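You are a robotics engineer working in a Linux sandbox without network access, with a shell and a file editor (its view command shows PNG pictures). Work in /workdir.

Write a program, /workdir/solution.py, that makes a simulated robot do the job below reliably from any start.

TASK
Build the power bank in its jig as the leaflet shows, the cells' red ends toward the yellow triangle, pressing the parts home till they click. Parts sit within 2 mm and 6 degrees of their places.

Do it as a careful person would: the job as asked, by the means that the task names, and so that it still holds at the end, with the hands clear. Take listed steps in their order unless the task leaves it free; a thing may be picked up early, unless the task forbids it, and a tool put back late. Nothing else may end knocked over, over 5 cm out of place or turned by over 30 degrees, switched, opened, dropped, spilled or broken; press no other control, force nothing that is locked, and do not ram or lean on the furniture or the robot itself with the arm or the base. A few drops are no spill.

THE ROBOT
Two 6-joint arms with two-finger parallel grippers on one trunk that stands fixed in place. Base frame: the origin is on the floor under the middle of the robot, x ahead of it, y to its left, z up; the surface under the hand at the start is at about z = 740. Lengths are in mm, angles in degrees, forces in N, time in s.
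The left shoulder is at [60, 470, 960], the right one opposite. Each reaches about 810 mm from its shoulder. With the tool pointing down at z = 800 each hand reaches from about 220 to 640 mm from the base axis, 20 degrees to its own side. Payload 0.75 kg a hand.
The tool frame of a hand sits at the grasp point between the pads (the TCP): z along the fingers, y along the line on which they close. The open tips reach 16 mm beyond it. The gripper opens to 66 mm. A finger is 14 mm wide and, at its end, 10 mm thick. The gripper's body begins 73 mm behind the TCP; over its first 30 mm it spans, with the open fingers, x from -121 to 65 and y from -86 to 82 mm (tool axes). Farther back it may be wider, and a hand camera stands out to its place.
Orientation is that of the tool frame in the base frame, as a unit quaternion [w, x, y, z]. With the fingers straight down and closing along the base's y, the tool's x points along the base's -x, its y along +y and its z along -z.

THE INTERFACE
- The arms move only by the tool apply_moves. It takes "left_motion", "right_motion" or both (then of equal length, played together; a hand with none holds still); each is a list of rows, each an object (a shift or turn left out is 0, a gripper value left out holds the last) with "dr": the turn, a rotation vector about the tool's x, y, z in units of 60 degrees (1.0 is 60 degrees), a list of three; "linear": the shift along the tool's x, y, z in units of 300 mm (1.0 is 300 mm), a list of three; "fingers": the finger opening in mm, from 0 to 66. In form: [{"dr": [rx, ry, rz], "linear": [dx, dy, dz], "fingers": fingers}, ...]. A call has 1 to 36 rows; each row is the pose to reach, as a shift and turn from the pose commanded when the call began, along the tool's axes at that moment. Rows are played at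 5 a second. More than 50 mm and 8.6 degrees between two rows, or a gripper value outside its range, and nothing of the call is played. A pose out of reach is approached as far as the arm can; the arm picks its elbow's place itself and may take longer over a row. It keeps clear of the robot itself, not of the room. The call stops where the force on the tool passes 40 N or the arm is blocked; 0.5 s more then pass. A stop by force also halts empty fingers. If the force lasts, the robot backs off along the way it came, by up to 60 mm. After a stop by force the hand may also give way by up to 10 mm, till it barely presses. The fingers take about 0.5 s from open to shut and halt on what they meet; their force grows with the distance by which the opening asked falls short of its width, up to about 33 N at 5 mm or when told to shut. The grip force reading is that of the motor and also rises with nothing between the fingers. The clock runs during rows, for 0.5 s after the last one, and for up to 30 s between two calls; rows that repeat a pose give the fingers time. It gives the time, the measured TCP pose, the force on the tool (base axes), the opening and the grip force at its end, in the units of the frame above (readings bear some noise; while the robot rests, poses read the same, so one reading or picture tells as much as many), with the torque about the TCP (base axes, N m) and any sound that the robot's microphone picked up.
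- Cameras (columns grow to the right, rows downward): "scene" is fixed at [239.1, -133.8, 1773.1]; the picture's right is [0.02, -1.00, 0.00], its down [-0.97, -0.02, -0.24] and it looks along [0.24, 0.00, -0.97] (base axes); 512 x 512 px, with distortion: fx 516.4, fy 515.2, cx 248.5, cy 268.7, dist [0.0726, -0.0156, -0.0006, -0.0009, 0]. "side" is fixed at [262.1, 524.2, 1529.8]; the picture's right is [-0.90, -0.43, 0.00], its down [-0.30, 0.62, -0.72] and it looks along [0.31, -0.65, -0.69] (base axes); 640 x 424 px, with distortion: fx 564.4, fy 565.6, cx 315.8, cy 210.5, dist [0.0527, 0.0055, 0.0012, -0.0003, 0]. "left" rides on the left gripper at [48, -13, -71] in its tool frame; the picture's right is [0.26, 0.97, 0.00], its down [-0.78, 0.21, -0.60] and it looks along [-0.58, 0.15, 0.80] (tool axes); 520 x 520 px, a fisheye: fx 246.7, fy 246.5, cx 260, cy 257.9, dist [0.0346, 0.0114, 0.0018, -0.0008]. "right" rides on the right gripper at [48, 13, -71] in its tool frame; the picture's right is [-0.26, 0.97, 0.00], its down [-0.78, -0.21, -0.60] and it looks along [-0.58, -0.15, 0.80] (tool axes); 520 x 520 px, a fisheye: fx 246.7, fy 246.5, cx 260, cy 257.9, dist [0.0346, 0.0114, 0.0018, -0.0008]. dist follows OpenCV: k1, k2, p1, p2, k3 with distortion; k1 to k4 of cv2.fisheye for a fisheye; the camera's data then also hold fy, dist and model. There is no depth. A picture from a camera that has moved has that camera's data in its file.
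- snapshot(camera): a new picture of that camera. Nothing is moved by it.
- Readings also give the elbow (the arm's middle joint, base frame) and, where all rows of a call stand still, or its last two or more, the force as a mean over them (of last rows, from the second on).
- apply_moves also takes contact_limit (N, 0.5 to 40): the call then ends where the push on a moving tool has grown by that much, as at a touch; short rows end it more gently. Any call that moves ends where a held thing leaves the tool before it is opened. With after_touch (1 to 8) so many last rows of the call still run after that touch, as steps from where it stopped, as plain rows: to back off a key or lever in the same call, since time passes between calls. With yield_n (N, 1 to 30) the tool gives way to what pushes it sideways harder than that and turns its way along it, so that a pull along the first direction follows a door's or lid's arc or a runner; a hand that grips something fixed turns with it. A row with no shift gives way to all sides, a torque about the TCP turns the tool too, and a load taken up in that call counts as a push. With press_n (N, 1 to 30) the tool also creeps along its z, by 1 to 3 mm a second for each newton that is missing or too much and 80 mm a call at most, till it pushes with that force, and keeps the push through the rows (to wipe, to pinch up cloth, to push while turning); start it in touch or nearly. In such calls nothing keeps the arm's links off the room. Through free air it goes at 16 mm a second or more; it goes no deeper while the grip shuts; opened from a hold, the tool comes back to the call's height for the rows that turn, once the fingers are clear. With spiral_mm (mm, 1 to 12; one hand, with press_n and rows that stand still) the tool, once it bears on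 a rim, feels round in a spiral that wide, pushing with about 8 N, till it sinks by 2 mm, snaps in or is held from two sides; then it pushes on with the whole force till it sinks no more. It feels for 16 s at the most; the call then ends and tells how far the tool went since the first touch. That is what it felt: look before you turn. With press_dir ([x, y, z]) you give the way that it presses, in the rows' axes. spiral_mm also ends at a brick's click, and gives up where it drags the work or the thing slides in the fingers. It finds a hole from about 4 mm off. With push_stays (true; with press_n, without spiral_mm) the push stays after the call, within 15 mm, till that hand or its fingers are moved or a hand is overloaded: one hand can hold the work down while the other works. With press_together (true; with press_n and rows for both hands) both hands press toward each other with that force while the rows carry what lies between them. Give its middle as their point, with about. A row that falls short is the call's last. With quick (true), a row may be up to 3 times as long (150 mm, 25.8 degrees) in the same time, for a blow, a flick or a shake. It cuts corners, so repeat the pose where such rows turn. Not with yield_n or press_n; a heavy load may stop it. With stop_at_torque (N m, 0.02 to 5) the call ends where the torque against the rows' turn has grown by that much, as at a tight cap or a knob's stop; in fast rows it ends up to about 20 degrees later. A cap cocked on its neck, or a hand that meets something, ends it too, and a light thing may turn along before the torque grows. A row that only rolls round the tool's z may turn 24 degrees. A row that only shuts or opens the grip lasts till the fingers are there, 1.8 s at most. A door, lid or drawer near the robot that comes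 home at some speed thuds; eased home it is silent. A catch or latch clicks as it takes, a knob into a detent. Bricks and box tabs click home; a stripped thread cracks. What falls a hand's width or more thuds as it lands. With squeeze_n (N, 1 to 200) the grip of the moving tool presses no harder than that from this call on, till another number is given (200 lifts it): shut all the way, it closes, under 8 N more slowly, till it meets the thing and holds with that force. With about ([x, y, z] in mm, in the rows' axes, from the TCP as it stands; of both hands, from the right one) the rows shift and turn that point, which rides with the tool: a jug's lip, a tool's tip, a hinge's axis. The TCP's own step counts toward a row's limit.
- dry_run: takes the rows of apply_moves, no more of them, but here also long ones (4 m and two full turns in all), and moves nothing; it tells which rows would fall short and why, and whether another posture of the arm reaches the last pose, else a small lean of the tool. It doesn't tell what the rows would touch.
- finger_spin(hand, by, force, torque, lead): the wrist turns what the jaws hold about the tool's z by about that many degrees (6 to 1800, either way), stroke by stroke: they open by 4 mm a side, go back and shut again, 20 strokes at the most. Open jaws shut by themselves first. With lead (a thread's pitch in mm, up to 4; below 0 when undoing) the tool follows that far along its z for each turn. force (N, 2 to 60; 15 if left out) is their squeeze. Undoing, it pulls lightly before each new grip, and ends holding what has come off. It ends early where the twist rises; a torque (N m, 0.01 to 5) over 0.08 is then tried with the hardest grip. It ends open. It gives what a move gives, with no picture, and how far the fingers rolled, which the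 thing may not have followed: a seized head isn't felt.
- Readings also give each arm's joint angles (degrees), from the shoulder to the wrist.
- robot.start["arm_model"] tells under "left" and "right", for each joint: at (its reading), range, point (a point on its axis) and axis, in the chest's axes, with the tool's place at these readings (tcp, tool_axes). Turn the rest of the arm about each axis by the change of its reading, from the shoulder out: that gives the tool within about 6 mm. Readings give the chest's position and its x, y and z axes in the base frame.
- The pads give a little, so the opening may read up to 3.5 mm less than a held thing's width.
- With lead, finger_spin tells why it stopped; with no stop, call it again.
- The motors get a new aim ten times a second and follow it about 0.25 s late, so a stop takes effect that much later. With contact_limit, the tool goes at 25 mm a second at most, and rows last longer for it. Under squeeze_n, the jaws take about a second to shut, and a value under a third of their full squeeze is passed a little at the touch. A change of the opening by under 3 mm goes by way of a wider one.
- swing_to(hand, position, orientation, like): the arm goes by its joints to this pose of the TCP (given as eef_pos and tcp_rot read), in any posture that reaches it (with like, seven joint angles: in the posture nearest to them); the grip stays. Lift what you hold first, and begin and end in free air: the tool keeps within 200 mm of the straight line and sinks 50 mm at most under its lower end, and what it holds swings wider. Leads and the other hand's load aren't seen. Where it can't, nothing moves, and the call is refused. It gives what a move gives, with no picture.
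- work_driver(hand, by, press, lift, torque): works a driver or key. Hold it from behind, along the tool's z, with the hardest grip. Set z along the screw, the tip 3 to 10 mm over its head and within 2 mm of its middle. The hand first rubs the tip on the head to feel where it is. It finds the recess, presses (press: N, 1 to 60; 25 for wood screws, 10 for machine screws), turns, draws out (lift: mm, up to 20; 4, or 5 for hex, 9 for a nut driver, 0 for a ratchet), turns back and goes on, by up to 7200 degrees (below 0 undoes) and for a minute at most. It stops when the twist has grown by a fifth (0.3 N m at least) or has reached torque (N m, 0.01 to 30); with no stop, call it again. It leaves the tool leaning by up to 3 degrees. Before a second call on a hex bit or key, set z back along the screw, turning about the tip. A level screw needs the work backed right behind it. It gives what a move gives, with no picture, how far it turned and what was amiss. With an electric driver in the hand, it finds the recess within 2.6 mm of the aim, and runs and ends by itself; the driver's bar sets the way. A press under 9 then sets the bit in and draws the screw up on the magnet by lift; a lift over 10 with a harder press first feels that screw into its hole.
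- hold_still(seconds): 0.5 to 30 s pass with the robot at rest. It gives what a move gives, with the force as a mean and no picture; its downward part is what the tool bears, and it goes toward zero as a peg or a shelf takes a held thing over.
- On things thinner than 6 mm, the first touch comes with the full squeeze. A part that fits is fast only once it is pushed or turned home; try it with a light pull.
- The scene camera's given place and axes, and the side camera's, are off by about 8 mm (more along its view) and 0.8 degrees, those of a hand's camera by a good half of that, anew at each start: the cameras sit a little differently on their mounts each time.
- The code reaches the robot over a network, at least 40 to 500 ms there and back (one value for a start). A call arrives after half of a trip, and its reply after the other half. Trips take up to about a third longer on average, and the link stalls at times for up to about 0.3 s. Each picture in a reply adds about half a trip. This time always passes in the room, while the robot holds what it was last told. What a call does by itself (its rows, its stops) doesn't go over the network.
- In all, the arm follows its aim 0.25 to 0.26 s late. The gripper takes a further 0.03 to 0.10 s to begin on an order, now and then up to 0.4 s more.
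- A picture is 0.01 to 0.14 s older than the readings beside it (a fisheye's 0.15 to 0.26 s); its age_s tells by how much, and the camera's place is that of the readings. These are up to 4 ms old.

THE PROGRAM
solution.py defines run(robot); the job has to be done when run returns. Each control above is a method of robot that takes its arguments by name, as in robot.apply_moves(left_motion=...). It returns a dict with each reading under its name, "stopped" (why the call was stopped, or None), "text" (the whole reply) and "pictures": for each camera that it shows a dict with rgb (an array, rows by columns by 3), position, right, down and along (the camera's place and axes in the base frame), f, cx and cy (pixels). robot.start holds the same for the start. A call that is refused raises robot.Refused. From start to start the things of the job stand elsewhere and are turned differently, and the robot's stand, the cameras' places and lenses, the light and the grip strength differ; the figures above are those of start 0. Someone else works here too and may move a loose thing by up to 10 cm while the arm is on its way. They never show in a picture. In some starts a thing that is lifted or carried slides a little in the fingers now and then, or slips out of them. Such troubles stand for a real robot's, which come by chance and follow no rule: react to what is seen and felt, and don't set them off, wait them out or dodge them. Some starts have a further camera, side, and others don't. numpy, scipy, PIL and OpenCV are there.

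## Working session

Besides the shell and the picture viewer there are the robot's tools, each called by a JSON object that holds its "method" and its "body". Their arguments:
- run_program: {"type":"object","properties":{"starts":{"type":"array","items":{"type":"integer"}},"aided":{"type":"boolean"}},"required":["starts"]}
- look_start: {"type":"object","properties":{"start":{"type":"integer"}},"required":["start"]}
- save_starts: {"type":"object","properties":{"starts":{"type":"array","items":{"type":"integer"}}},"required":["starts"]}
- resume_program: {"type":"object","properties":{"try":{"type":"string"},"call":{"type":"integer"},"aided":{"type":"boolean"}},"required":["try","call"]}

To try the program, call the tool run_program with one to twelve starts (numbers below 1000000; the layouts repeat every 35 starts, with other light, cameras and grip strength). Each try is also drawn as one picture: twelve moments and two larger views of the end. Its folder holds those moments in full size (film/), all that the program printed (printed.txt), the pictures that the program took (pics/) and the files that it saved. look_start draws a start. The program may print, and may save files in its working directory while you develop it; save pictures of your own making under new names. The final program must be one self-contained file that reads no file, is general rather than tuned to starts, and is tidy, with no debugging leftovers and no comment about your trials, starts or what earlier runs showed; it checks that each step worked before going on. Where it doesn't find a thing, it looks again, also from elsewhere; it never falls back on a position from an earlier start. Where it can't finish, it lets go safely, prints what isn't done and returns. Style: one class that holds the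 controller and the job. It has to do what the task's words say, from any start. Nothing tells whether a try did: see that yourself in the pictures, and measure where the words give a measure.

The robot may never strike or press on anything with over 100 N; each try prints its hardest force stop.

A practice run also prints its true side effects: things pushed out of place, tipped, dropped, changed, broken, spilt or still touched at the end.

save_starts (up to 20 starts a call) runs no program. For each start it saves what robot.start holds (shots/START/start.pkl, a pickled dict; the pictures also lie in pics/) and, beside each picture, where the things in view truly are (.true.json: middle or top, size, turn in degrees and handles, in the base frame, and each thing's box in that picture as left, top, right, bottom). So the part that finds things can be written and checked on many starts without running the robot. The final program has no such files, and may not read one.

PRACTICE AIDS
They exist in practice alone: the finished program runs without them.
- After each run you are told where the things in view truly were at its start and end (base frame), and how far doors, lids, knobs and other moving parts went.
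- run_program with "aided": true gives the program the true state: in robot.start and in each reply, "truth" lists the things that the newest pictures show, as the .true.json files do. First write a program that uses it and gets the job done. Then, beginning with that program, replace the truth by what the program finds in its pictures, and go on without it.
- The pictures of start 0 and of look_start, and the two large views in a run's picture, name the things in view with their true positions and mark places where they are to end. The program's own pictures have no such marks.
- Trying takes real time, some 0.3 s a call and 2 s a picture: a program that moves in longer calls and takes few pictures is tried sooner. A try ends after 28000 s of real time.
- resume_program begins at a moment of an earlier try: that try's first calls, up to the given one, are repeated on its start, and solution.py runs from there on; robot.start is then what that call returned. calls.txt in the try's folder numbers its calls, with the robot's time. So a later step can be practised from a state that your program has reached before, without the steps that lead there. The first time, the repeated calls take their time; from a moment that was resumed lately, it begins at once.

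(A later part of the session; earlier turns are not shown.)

View /workdir/v/b.png

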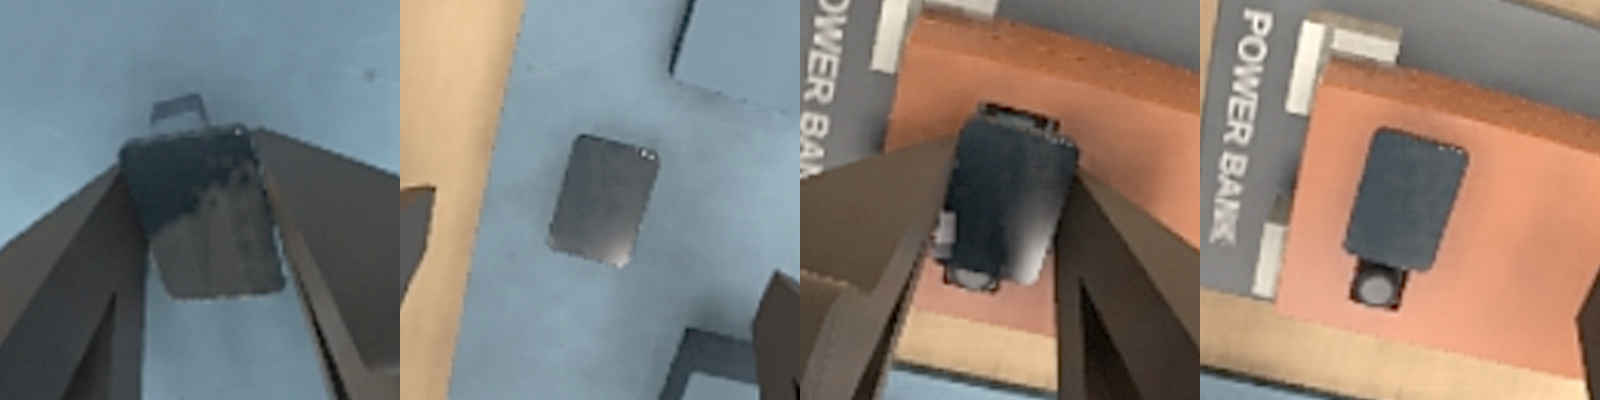

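```bash
cd /workdir; wc -l src/*.py; cat src/a_head.py src/b_solids.py src/c_models.py
```

```text
   85 src/a_head.py
   58 src/b_solids.py
   85 src/c_models.py
  246 src/d_vision.py
   75 src/e_arms.py
  158 src/f_grips.py
  198 src/g_search.py
  225 src/h_control.py
  314 src/i_sight.py
  148 src/j_plan.py
  209 src/k_job.py
   78 src/l_run.py
 1879 total
"""Builds the power bank in its jig.

Every part is described by a few convex solids. Their edges are fitted to the
pictures of the hand cameras, which gives the place of a part, its seat in the
fingers and the place of the jig. The same fits calibrate the arms. The joints'
friction is compensated in joint space.

Lengths are in mm; poses are 4 x 4 matrices; angles are in radians unless a
function says otherwise.
"""
from contextlib import suppress
from itertools import product
from types import SimpleNamespace as Record

import cv2
import numpy as np
from scipy.optimize import linprog
from scipy.spatial import ConvexHull

cv2.setNumThreads(1)

DEG = np.pi / 180
UP = np.array([0.0, 0.0, 1.0])
TABLE = 740.0


# ---------------------------------------------------------------- rigid poses

def shift(x=0.0, y=0.0, z=0.0):
    pose = np.eye(4)
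    pose[:3, 3] = x, y, z
    return pose


def twist(step):
    """The pose that turns by the rotation vector step[3:] and shifts by step[:3]."""
    pose = shift(*step[:3])
    pose[:3, :3] = cv2.Rodrigues(np.array(step[3:], float))[0]
    return pose


def turn(x=0.0, y=0.0, z=0.0):
    """The pose that turns by a rotation vector given in degrees."""
    return twist([0, 0, 0, x * DEG, y * DEG, z * DEG])


def untwist(pose):
    rot = pose[:3, :3]
    axis = np.array([rot[2, 1] - rot[1, 2], rot[0, 2] - rot[2, 0], rot[1, 0] - rot[0, 1]]) / 2
    sine, cosine = np.linalg.norm(axis), (np.trace(rot) - 1) / 2
    if cosine < -0.99:
        return np.r_[pose[:3, 3], cv2.Rodrigues(rot)[0].ravel()]
    return np.r_[pose[:3, 3], axis * np.arctan2(sine, cosine) / max(sine, 1e-12)]


def inverse(pose):
    result = np.eye(4)
    result[:3, :3] = pose[:3, :3].T
    result[:3, 3] = -pose[:3, :3].T @ pose[:3, 3]
    return result


def apply(pose, points):
    return np.asarray(points, float) @ pose[:3, :3].T + pose[:3, 3]


def unit(vectors):
    return vectors / np.maximum(np.linalg.norm(vectors, axis=-1, keepdims=True), 1e-12)


def heading(pose):
    """The direction of a pose's x axis on the table, in degrees."""
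    return np.arctan2(pose[1, 0], pose[0, 0]) / DEG


def spun(pose, yaw):
    """A pose turned about the vertical through its origin by yaw degrees."""
    return shift(*pose[:3, 3]) @ turn(z=yaw) @ shift(*-pose[:3, 3]) @ pose


def spread(*sigmas):
    """Standard deviations of three shifts in mm and three turns in degrees."""
    return np.array(sigmas, float) * [1, 1, 1, DEG, DEG, DEG]


# --------------------------------------------------------------------- solids

def box(x0, x1, y0, y1, z0, z1):
    return np.array(list(product((x0, x1), (y0, y1), (z0, z1))), float)


def slab(length, width, z0, z1, radius=0.0):
    """A centred block whose upright edges may be rounded."""
    if not radius:
        return box(-length / 2, length / 2, -width / 2, width / 2, z0, z1)
    return np.array([(sx * (length / 2 - radius + radius * np.cos(a)),
                      sy * (width / 2 - radius + radius * np.sin(a)), z)
                     for sx, sy, z in product((1, -1), (1, -1), (z0, z1))
                     for a in np.linspace(0, np.pi / 2, 5)])


def rod(*rings, axis=2, at=(0, 0, 0)):
    """A solid of revolution from rings, each a radius and a place along the axis."""
    angles = np.arange(20) * np.pi / 10
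    points = np.array([(1.008 * r * np.cos(a), 1.008 * r * np.sin(a), z)
                       for r, z in rings for a in angles])
    return np.roll(points, axis + 1, axis=1) + at


def mirrored(points, *axes):
    copies = [np.array(points, float)]
    for axis in axes:
        copies += [copy * np.where(np.arange(3) == axis, -1, 1) for copy in copies]
    return copies


def shape(*groups):
    """Faces and edges of convex solids; a group is a colour followed by corner lists."""
    planes, colours, owners, edges, solids = [], [], [], [], []
    for colour, *members in groups:
        for corners in members:
            hull = ConvexHull(corners)
            faces = []
            for plane in hull.equations:
                if not any(np.abs(plane - face).max() < 1e-5 for face in faces):
                    faces.append(plane)
            faces = np.array(faces)
            lies_on = np.abs(corners @ faces[:, :3].T + faces[:, 3]) < 1e-5
            shared = lies_on.T.astype(int) @ lies_on
            for i, j in zip(*np.nonzero(np.triu(shared >= 2, 1))):
                ends = corners[lies_on[:, i] & lies_on[:, j]]
                edges.append([ends[0], ends[-1], faces[i, :3], faces[j, :3]])
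            planes += list(faces)
            colours += [colour] * len(faces)
            owners += [len(solids)] * len(faces)
            solids.append(corners)
    corners = np.vstack(solids)
    return Record(planes=np.array(planes, np.float32), colours=np.array(colours, float),
                  owners=np.array(owners), starts=np.searchsorted(owners, range(len(solids))),
                  edges=np.array(edges), solids=solids, low=corners.min(0), high=corners.max(0),
                  corners=box(*np.c_[corners.min(0), corners.max(0)].ravel()))


# --------------------------------------------------------------------- models
# A part's origin is its middle; built in, its x axis points to the jig's triangle.

WOOD, BLUE, ORANGE, RUST = (205, 165, 115), (85, 125, 155), (190, 100, 55), (150, 75, 45)
SLATE, GREY, WHITE, BLACK = (72, 78, 88), (92, 93, 95), (215, 210, 198), (42, 41, 42)
YELLOW, GREEN, RED, NAVY = (205, 170, 35), (70, 135, 70), (200, 40, 35), (40, 65, 130)
SILVER, SKY, PAPER = (175, 175, 178), (140, 170, 190), (195, 190, 178)


def part_shape(height, *groups):
    """A shape whose solids are given from its underside up."""
    return shape(*[(colour, *[solid - (0, 0, height / 2) for solid in solids]) for colour, *solids in groups])


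def jig_shape():
    end = np.vstack([box(88.4, 94.4, 12.4, 30.4, 12.5, 23.7), box(90.25, 94.4, 12.4, 30.4, 26.5, 26.5)[::2]])
    side = np.vstack([box(76.4, 88.4, 24.4, 30.4, 12.5, 23.7), box(76.4, 88.4, 26.25, 30.4, 26.5, 26.5)[::2]])
    triangle = np.array([(x, y, z) for x, y in ((96, 12), (96, -12), (112.9, 0)) for z in (12.5, 25.4)])
    return shape((SLATE, slab(226.6, 82.8, 0, 12.5)), (GREY, slab(167.6, 31.6, 12.5, 19.4)),
                 (WHITE, *mirrored(end, 0, 1), *mirrored(side, 0, 1)), (YELLOW, triangle))


def cradles_shape():
    rails = [slab(39, 1.4, 5, 9) + (x, y + side, 0) for x, y, side in product((-8, -106), (-48, -107.5), (-10, 10))]
    rails += [slab(1.4, 20.5, 5, 9) + (x + side, -107, 0) for x, side in product((120.5, 67), (-4.8, 4.8))]
    stands = [slab(length, width, 5, 13) + (x, y, 0) for x, y, length, width in (
        (-52, 108, 150, 30), (-52, 28, 150, 30), (100, 108, 12, 24), (100, 50, 7, 12), (100, -40, 9, 14))]
    return shape((SLATE, *rails, *stands))


def lower_shell_shape():
    ribs = [box(x0, x1, -20.6, 20.6, 2, 11.7)
            for x0, x1 in ((-81.55, -80.4), (-57.95, -56.1), (9.95, 12.36), (78.5, 81.46))]
    signs = [sign + (x, 0, 0) for x in (0, 68.5)
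             for mark in (box(-48, -45, 6, 16, 2, 2.05), box(-1, 2, 6, 16, 2, 2.05), box(-4.5, 5.5, 9.5, 12.5, 2, 2.05))
             for sign in mirrored(mark, 1)]
    return part_shape(
        13.4, (RUST, slab(175.8, 45.2, 0, 2), *mirrored(box(-80.4, -57.95, 13, 20.6, 2, 7.7), 1)),
        (ORANGE, *mirrored(box(-87.9, 87.9, 22.6, 23.9, 0, 11.2), 1), *mirrored(box(-80, 80, 20.6, 21.8, 2, 13.4), 1),
         *mirrored(box(86.4, 87.9, 17.5, 22.6, 2, 11.2), 0, 1), *ribs, box(-56.1, 78.5, -1.45, 1.45, 2, 11.1)),
        (BLACK, *signs))


def upper_shell_shape():
    roof = [box(*extent, 8.8, 10.8) for extent in (
        (-87.9, -75.5, -23.9, 23.9), (-62.8, 87.9, -23.9, 23.9), (-75.5, -62.8, 17.2, 23.9),
        (-75.5, -62.8, -7, -3.5), (-75.5, -62.8, -23.9, -17), (-75.5, -74.3, -17, -7), (-64.1, -62.8, -17, -7))]
    return part_shape(10.8, (ORANGE, *roof, *mirrored(box(-87.9, 87.9, 22.4, 23.9, 0, 8.8), 1),
                             *mirrored(box(86.4, 87.9, 17.4, 22.4, 0, 8.8), 0, 1)))


def panel_shape(colour, *marks):
    return part_shape(18.6, (colour, slab(6, 33.9, 0, 18.6), slab(1.6, 38.7, 0, 18.6)), *marks)


def finger_shapes(side):
    """The wedge of a finger and the bulk behind it, with the tip on the closing plane."""
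    wedge = np.vstack([box(-5, 5, 0, 1.5, 16, 16)[::2], box(-22.7, 14.85, 4.9, 23.6, -34, -34)[::2]])
    bulk = [box(-26, 17, 4.9, 27.5, -75, -34), rod((9.5, 5), (9.5, 27.5), axis=1, at=(15.5, 0, -49))]
    return [shape((BLACK, *[solid * (1, side, 1) + (4, 0, 0) for solid in solids])) for solids in ([wedge], bulk)]


FINGERS = {side: finger_shapes(side) for side in (1, -1)}
DESK = shape((WOOD, box(100, 1300, -1500, 1500, TABLE - 40, TABLE)))
BACKDROP = shape(((150, 145, 135), box(-3000, 3000, -3000, 3000, 100, 200)))
JIG = jig_shape()
TRAY = shape((BLUE, slab(299.2, 279.2, 0, 5, 8)))
CRADLES = cradles_shape()
LOWER_SHELL = lower_shell_shape()
UPPER_SHELL = upper_shell_shape()
CELL = shape((GREEN, rod((9, -32.3), (9, 25), axis=0)), (RED, rod((9, 25), (9, 32.3), axis=0)),
             (GREY, *mirrored(rod((8.2, 32.3), (8.2, 32.35), axis=0), 0)))
CHARGE_BOARD = part_shape(
    5, (NAVY, slab(22, 40, 0, 1.6)), (SILVER, rod((2.2, 1.6), (2.2, 5), at=(0, -12, 0))),
    (BLACK, *mirrored(box(6.1, 7.15, -4.3, 18, 1.6, 1.9), 0), box(-7.15, 7.15, -4.3, -3.2, 1.6, 1.9),
     box(-7.15, 7.15, 16.9, 18, 1.6, 1.9)))
BUTTON = part_shape(15, (BLACK, rod((4.5, 0), (4.5, 14.2), (3.8, 15))))
INDICATOR = part_shape(9.6, (WHITE, slab(12, 20, 0, 9)), (BLACK, slab(10.2, 18.1, 9, 9.05)),
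                       (SKY, *[box(-3.6, 3.6, y - 1.5, y + 1.5, 9.05, 9.1) for y in (-6.3, -2.1, 2.1, 6.3)]))
TORCH_PANEL = panel_shape(WHITE, (YELLOW, *[box(3, 3.1, y - 3, y + 3, 6.3, 12.3) for y in (-10, 0, 10)]))
PORT_PANEL = panel_shape(BLACK, (SILVER, box(-3.1, -3, 0, 14.2, 5.6, 12.6), box(-3.1, -3, -13.4, -3.6, 6.9, 11.3)),
                         (NAVY, box(-3.15, -3.1, 1.2, 13, 6.8, 11.4)), (BLACK, box(-3.15, -3.1, -12.2, -4.8, 8.1, 10.1)))
WINDOW = part_shape(3, (BLACK, slab(17, 25, 1.8, 3, 2), slab(12, 20, 0, 1.8)))
```

```bash
cd /workdir; cat src/d_vision.py
```

```text
# --------------------------------------------------------------------- vision

OPPONENT = np.array([[0.3, 0.3, 0.3], [0.9, -0.9, 0.0], [0.5, 0.5, -1.0]], np.float32)


def camera_pose(picture):
    left, _, right = np.linalg.svd(np.array([picture[k] for k in ("right", "down", "along")], float).T)
    pose = shift(*picture["position"])
    pose[:3, :3] = left @ right
    return pose


def view_of(picture):
    """A picture with its lens and the pose of its camera."""
    rgb = np.ascontiguousarray(picture["rgb"][..., :3])
    return Record(rgb=rgb, tones=rgb.astype(np.float32) @ OPPONENT.T, pose=camera_pose(picture),
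                  fisheye=picture.get("model") == "fisheye",
                  dist=np.r_[picture.get("dist", []), np.zeros(5)][:5],
                  focal=np.array([picture["f"], picture.get("fy", picture["f"])], float),
                  centre=np.array([picture["cx"], picture["cy"]], float),
                  usable=np.ones(rgb.shape[:2], np.uint8), novelty=np.ones(rgb.shape[:2], np.float32), fingers=[])


def project(view, points):
    """The pixels of points in the base frame."""
    local = (points - view.pose[:3, 3]) @ view.pose[:3, :3]
    k = view.dist
    if view.fisheye:
        radius = np.hypot(local[..., 0], local[..., 1]) + 1e-9
        angle = np.arctan2(radius, local[..., 2])
        square = np.minimum(angle * angle, 2.5)
        bent = angle * (1 + square * (k[0] + square * (k[1] + square * (k[2] + square * k[3]))))
        flat = local[..., :2] * (bent / radius)[..., None]
    else:
        depth = np.maximum(local[..., 2], 1.0)
        x, y = local[..., 0] / depth, local[..., 1] / depth
        square = np.minimum(x * x + y * y, 1.5)
        scale = 1 + square * (k[0] + square * (k[1] + square * k[4]))
        flat = np.stack([x * scale + 2 * k[2] * x * y + k[3] * (square + 2 * x * x),
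                         y * scale + k[2] * (square + 2 * y * y) + 2 * k[3] * x * y], -1)
    return flat * view.focal + view.centre


def sample(image, pixels, mode=cv2.INTER_LINEAR):
    """An image's values at a two-dimensional array of pixels."""
    return cv2.remap(image, pixels.astype(np.float32), None, mode)


def in_sight(view, pixels):
    return sample(view.usable, pixels[None], cv2.INTER_NEAREST)[0] > 0


def body(model, pose, barred=False):
    """A model in a pose; no part is sought on a barred body."""
    return Record(model=model, pose=pose, barred=barred)


def cast(bodies, origin, rays, favoured=0):
    """The depth, shaded colour and index of the body that each ray meets first.

    So many of the first bodies are seen even where they have sunk a little into the others.
    """
    depth = np.full(len(rays), np.inf)
    colour = np.zeros((len(rays), 3))
    owner = np.full(len(rays), -1)
    for index, thing in enumerate(bodies):
        model, rot = thing.model, thing.pose[:3, :3]
        start, along = (origin - thing.pose[:3, 3]) @ rot, rays @ rot + 1e-9
        first, second = (model.low - start) / along, (model.high - start) / along
        enter, leave = np.minimum(first, second).max(1), np.maximum(first, second).min(1)
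        near = np.flatnonzero((enter <= leave + 1e-3) & (leave > 0) & (enter < depth))
        height = (model.planes[:, :3] @ start + model.planes[:, 3]).astype(np.float32)[:, None]
        for begin in range(0, len(near), 2000):
            chosen = near[begin:begin + 2000]
            slope = model.planes[:, :3] @ along[chosen].T.astype(np.float32)
            slope[slope == 0] = 1e-9
            reach = -height / slope
            entries = np.where(slope < 0, reach, np.float32(-1))
            enter = np.maximum.reduceat(entries, model.starts)
            leave = np.minimum.reduceat(np.where(slope > 0, reach, np.float32(1e9)), model.starts)
            enter = np.where((enter < leave) & (enter > 0), enter, np.inf)
            solid, enter = enter.argmin(0), enter.min(0) + 1.5 * (index >= favoured > 0)
            hit = enter < depth[chosen]
            face = (entries[:, hit] * (model.owners[:, None] == solid[hit])).argmax(0)
            light = 0.62 + 0.38 * np.clip(model.planes[face, :3] @ rot[2], -0.3, 1)
            chosen = chosen[hit]
            depth[chosen], owner[chosen] = enter[hit], index
            colour[chosen] = model.colours[face] * light[:, None]
    return depth, colour, owner


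def outline(view, group, others, spacing=3.0):
    """Points on the visible edges of a group of bodies, with the contrast expected there."""
    origin = view.pose[:3, 3]
    points, tangents = [], []
    for thing in group:
        edges = thing.model.edges @ thing.pose[:3, :3].T
        first, last = edges[:, 0] + thing.pose[:3, 3], edges[:, 1] + thing.pose[:3, 3]
        facing = np.einsum("ijk,ik->ij", edges[:, 2:], origin - first) > 0
        crease = np.einsum("ij,ij->i", edges[:, 2], edges[:, 3]) < 0.85
        drawn = (facing[:, 0] != facing[:, 1]) | (crease & facing[:, 0])
        first, last = first[drawn], last[drawn]
        length = np.linalg.norm(project(view, last) - project(view, first), axis=1)
        count = np.where(length > 0.8, np.clip(np.round(length / spacing), 1, 70), 0).astype(int)
        edge = np.repeat(np.arange(len(count)), count)
        part = (np.arange(len(edge)) - np.repeat(np.cumsum(count) - count, count) + 0.5) / count[edge]
        points.append(first[edge] + part[:, None] * (last - first)[edge])
        tangents.append(unit(last - first)[edge])
    points, tangents = np.vstack(points), np.vstack(tangents)
    if len(points):
        seen = in_sight(view, project(view, points))
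        points, tangents = points[seen], tangents[seen]
    bodies = group + others + view.fingers
    distance = np.linalg.norm(points - origin, axis=1)
    rays = (points - origin) / distance[:, None]
    aside = unit(np.cross(rays, tangents)) / view.focal[0]
    seen = cast(bodies, origin, rays, len(group))[0] > distance - 0.15
    points, tangents, rays, aside = points[seen], tangents[seen], rays[seen], aside[seen]
    _, colour, owner = cast(bodies, origin, np.vstack([rays + 0.8 * aside, rays - 0.8 * aside]), len(group))
    colour, owner = colour.reshape(2, -1, 3), owner.reshape(2, -1)
    contrast = (colour[0] - colour[1]) @ OPPONENT.T
    strength = np.linalg.norm(contrast, axis=1)
    keep = (strength > 7) & (owner >= 0).all(0) & (owner < len(group)).any(0)
    return Record(points=points[keep], tangents=tangents[keep], contrast=unit(contrast[keep]),
                  weight=np.minimum(strength[keep] / 45, 1.0), view=view)


def edge_normals(edges, motion):
    """The pixels of moved edge points and the directions across their edges."""
    view = edges.view
    points, tangents = apply(motion, edges.points), edges.tangents @ motion[:3, :3].T
    pixels = project(view, points)
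    along = unit(project(view, points + 0.1 * tangents) - pixels)
    return pixels, along, np.stack([-along[:, 1], along[:, 0]], 1)


def edge_response(change, contrast):
    """How well changes of tone agree with the expected contrast, from 0 to 1."""
    agreed = np.maximum((change * contrast).sum(-1), 0)
    return agreed * agreed / ((np.linalg.norm(change, axis=-1) + 1e-3) * (agreed + 14))


def probe(edges, motion, reach):
    """For each edge point, the three best edges in the picture within reach pixels."""
    pixels, along, across = edge_normals(edges, motion)
    steps = np.arange(-2 * reach - 3, 2 * reach + 4) / 2
    line = pixels[:, None] + steps[:, None] * across[:, None]
    profile = sum(sample(edges.view.tones, line + side * along[:, None]) for side in (-1, 0, 1)) / 3
    change = (profile[:, 4:] + profile[:, 3:-1] - profile[:, 1:-3] - profile[:, :-4]) / 1.5
    slope = (change * edges.contrast[:, None]).sum(-1)
    before, middle, after = slope[:, :-2], slope[:, 1:-1], slope[:, 2:]
    quality = edge_response(change, edges.contrast[:, None])[:, 1:-1]
    quality = quality * ((middle >= before) & (middle > after) & (middle > 3))
    place = steps[3:-3] + 0.25 * (after - before) / np.maximum(2 * middle - before - after, 1e-6)
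    best = np.argsort(-quality, axis=1)[:, :3]
    return Record(pixels=pixels, across=across, place=np.take_along_axis(place, best, 1),
                  quality=np.take_along_axis(quality, best, 1))


def best_slide(edges, reach):
    """The shift in the base frame, across the line of sight, that best lays edges on the picture."""
    view = edges.view
    pick = np.unique(np.linspace(0, len(edges.points) - 1, 220).astype(int))
    points, weight = edges.points[pick], edges.weight[pick]
    pixels, _, across = (values[pick] for values in edge_normals(edges, np.eye(4)))
    middle = np.average(points, 0, np.linalg.norm(points - view.pose[:3, 3], axis=1) ** -2)
    sight = middle - view.pose[:3, 3]
    size = np.linalg.norm(sight) / view.focal[0]
    first = unit(np.cross(sight, view.pose[:3, 1]))
    axes = np.array([first, unit(np.cross(sight, first))]) * size
    flow = np.stack([project(view, points + axis) - pixels for axis in axes], 1)
    stride = max(1.0, reach / size / 18)
    steps = np.arange(-reach / size, reach / size + 1e-6, stride)
    grid = np.array([step for step in product(steps, steps) if np.hypot(*step) <= reach / size] or [(0, 0)])
    moved = pixels[:, None] + grid @ flow
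    aside = (0.7 + 0.6 * stride) * across[:, None]
    change = sample(view.tones, moved + aside) - sample(view.tones, moved - aside)
    score = weight @ edge_response(change, edges.contrast[pick, None])
    score *= 1 - 0.1 * (grid ** 2).sum(1) * (size / reach) ** 2
    return grid[score.argmax()] @ axes


def edge_slopes(edges, motion, across, handle):
    """How far each point moves across its edge for the six motions of the handle frame."""
    points = apply(motion, edges.points)
    pixels = project(edges.view, points)
    gradient = np.stack([((project(edges.view, points + 0.05 * axis) - pixels) * across).sum(1) / 0.05
                         for axis in handle[:3, :3].T], 1)
    return np.hstack([gradient, np.cross(apply(inverse(handle), points), gradient)])


def matches(found, offset, width):
    """The distance to the likeliest edge of each point, and the trust it deserves."""
    errors = found.place - offset[:, None]
    trust = found.quality / (1 + (errors / width) ** 2) ** 2
    best = trust.argmax(1)[:, None]
    return np.take_along_axis(errors, best, 1)[:, 0], np.take_along_axis(trust, best, 1)[:, 0]


def fit(views, group, others, handle, sigma, search=0.0, reaches=(6, 3, 2), start=None, rigid=False):
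    """Moves a group of bodies onto its edges in the views.

    The motion is sought in the frame handle, where sigma tells how far it may be expected
    to go. search is how far to look for the group first; with rigid, the others go along.
    The result holds the motion, the share of the edges that was found, and what the
    pictures alone tell about the motion.
    """
    def motion_of(values):
        return handle @ twist(values) @ inverse(handle)

    def traced(values):
        moved = [body(thing.model, motion_of(values) @ thing.pose) for thing in group + others]
        sets = [outline(view, moved[:len(group)], moved[len(group):] if rigid else others) for view in views]
        return [edges for edges in sets if len(edges.points) >= 8], inverse(motion_of(values))

    step = np.zeros(6) if start is None else np.array(start, float)
    result = Record(motion=np.eye(4), step=step, score=0.0, count=0, handle=handle,
                    information=np.zeros((6, 6)), pull=np.zeros(6))
    sets, back = traced(step)
    if sets and search:
        step[:3] += best_slide(sets[-1], search) @ handle[:3, :3]
        sets, back = traced(step)
    for stage, reach in enumerate(reaches):
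        if stage == len(reaches) - 1 and stage:
            sets, back = traced(step)
        if not sets:
            return result
        found = [probe(edges, motion_of(step) @ back, reach) for edges in sets]
        for width in (0.7 * reach, 0.5 * reach, 0.4 * reach, 0.35 * reach):
            information, pull, agreed, total = np.zeros((6, 6)), np.zeros(6), 0.0, 0.0
            motion = motion_of(step) @ back
            for edges, hits in zip(sets, found):
                offset = ((project(edges.view, apply(motion, edges.points)) - hits.pixels) * hits.across).sum(1)
                errors, trust = matches(hits, offset, width)
                slopes = edge_slopes(edges, motion, hits.across, shift(*(handle[:3, :3] @ step[:3])) @ handle)
                weight = trust * edges.weight / (0.3 + 0.5 * width ** 2)
                information += slopes.T @ (slopes * weight[:, None])
                pull += slopes.T @ (weight * errors)
                agreed += edges.weight @ np.minimum(matches(hits, offset, 1.5)[1] / 0.6, 1)
                total += edges.weight.sum()
            step = step + np.linalg.solve(information + np.diag(sigma ** -2.0), pull - step / sigma ** 2)
    result.motion, result.step, result.score, result.count = motion_of(step), step, agreed / total, total
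    result.information, result.pull = information, step / sigma ** 2
    return result
```

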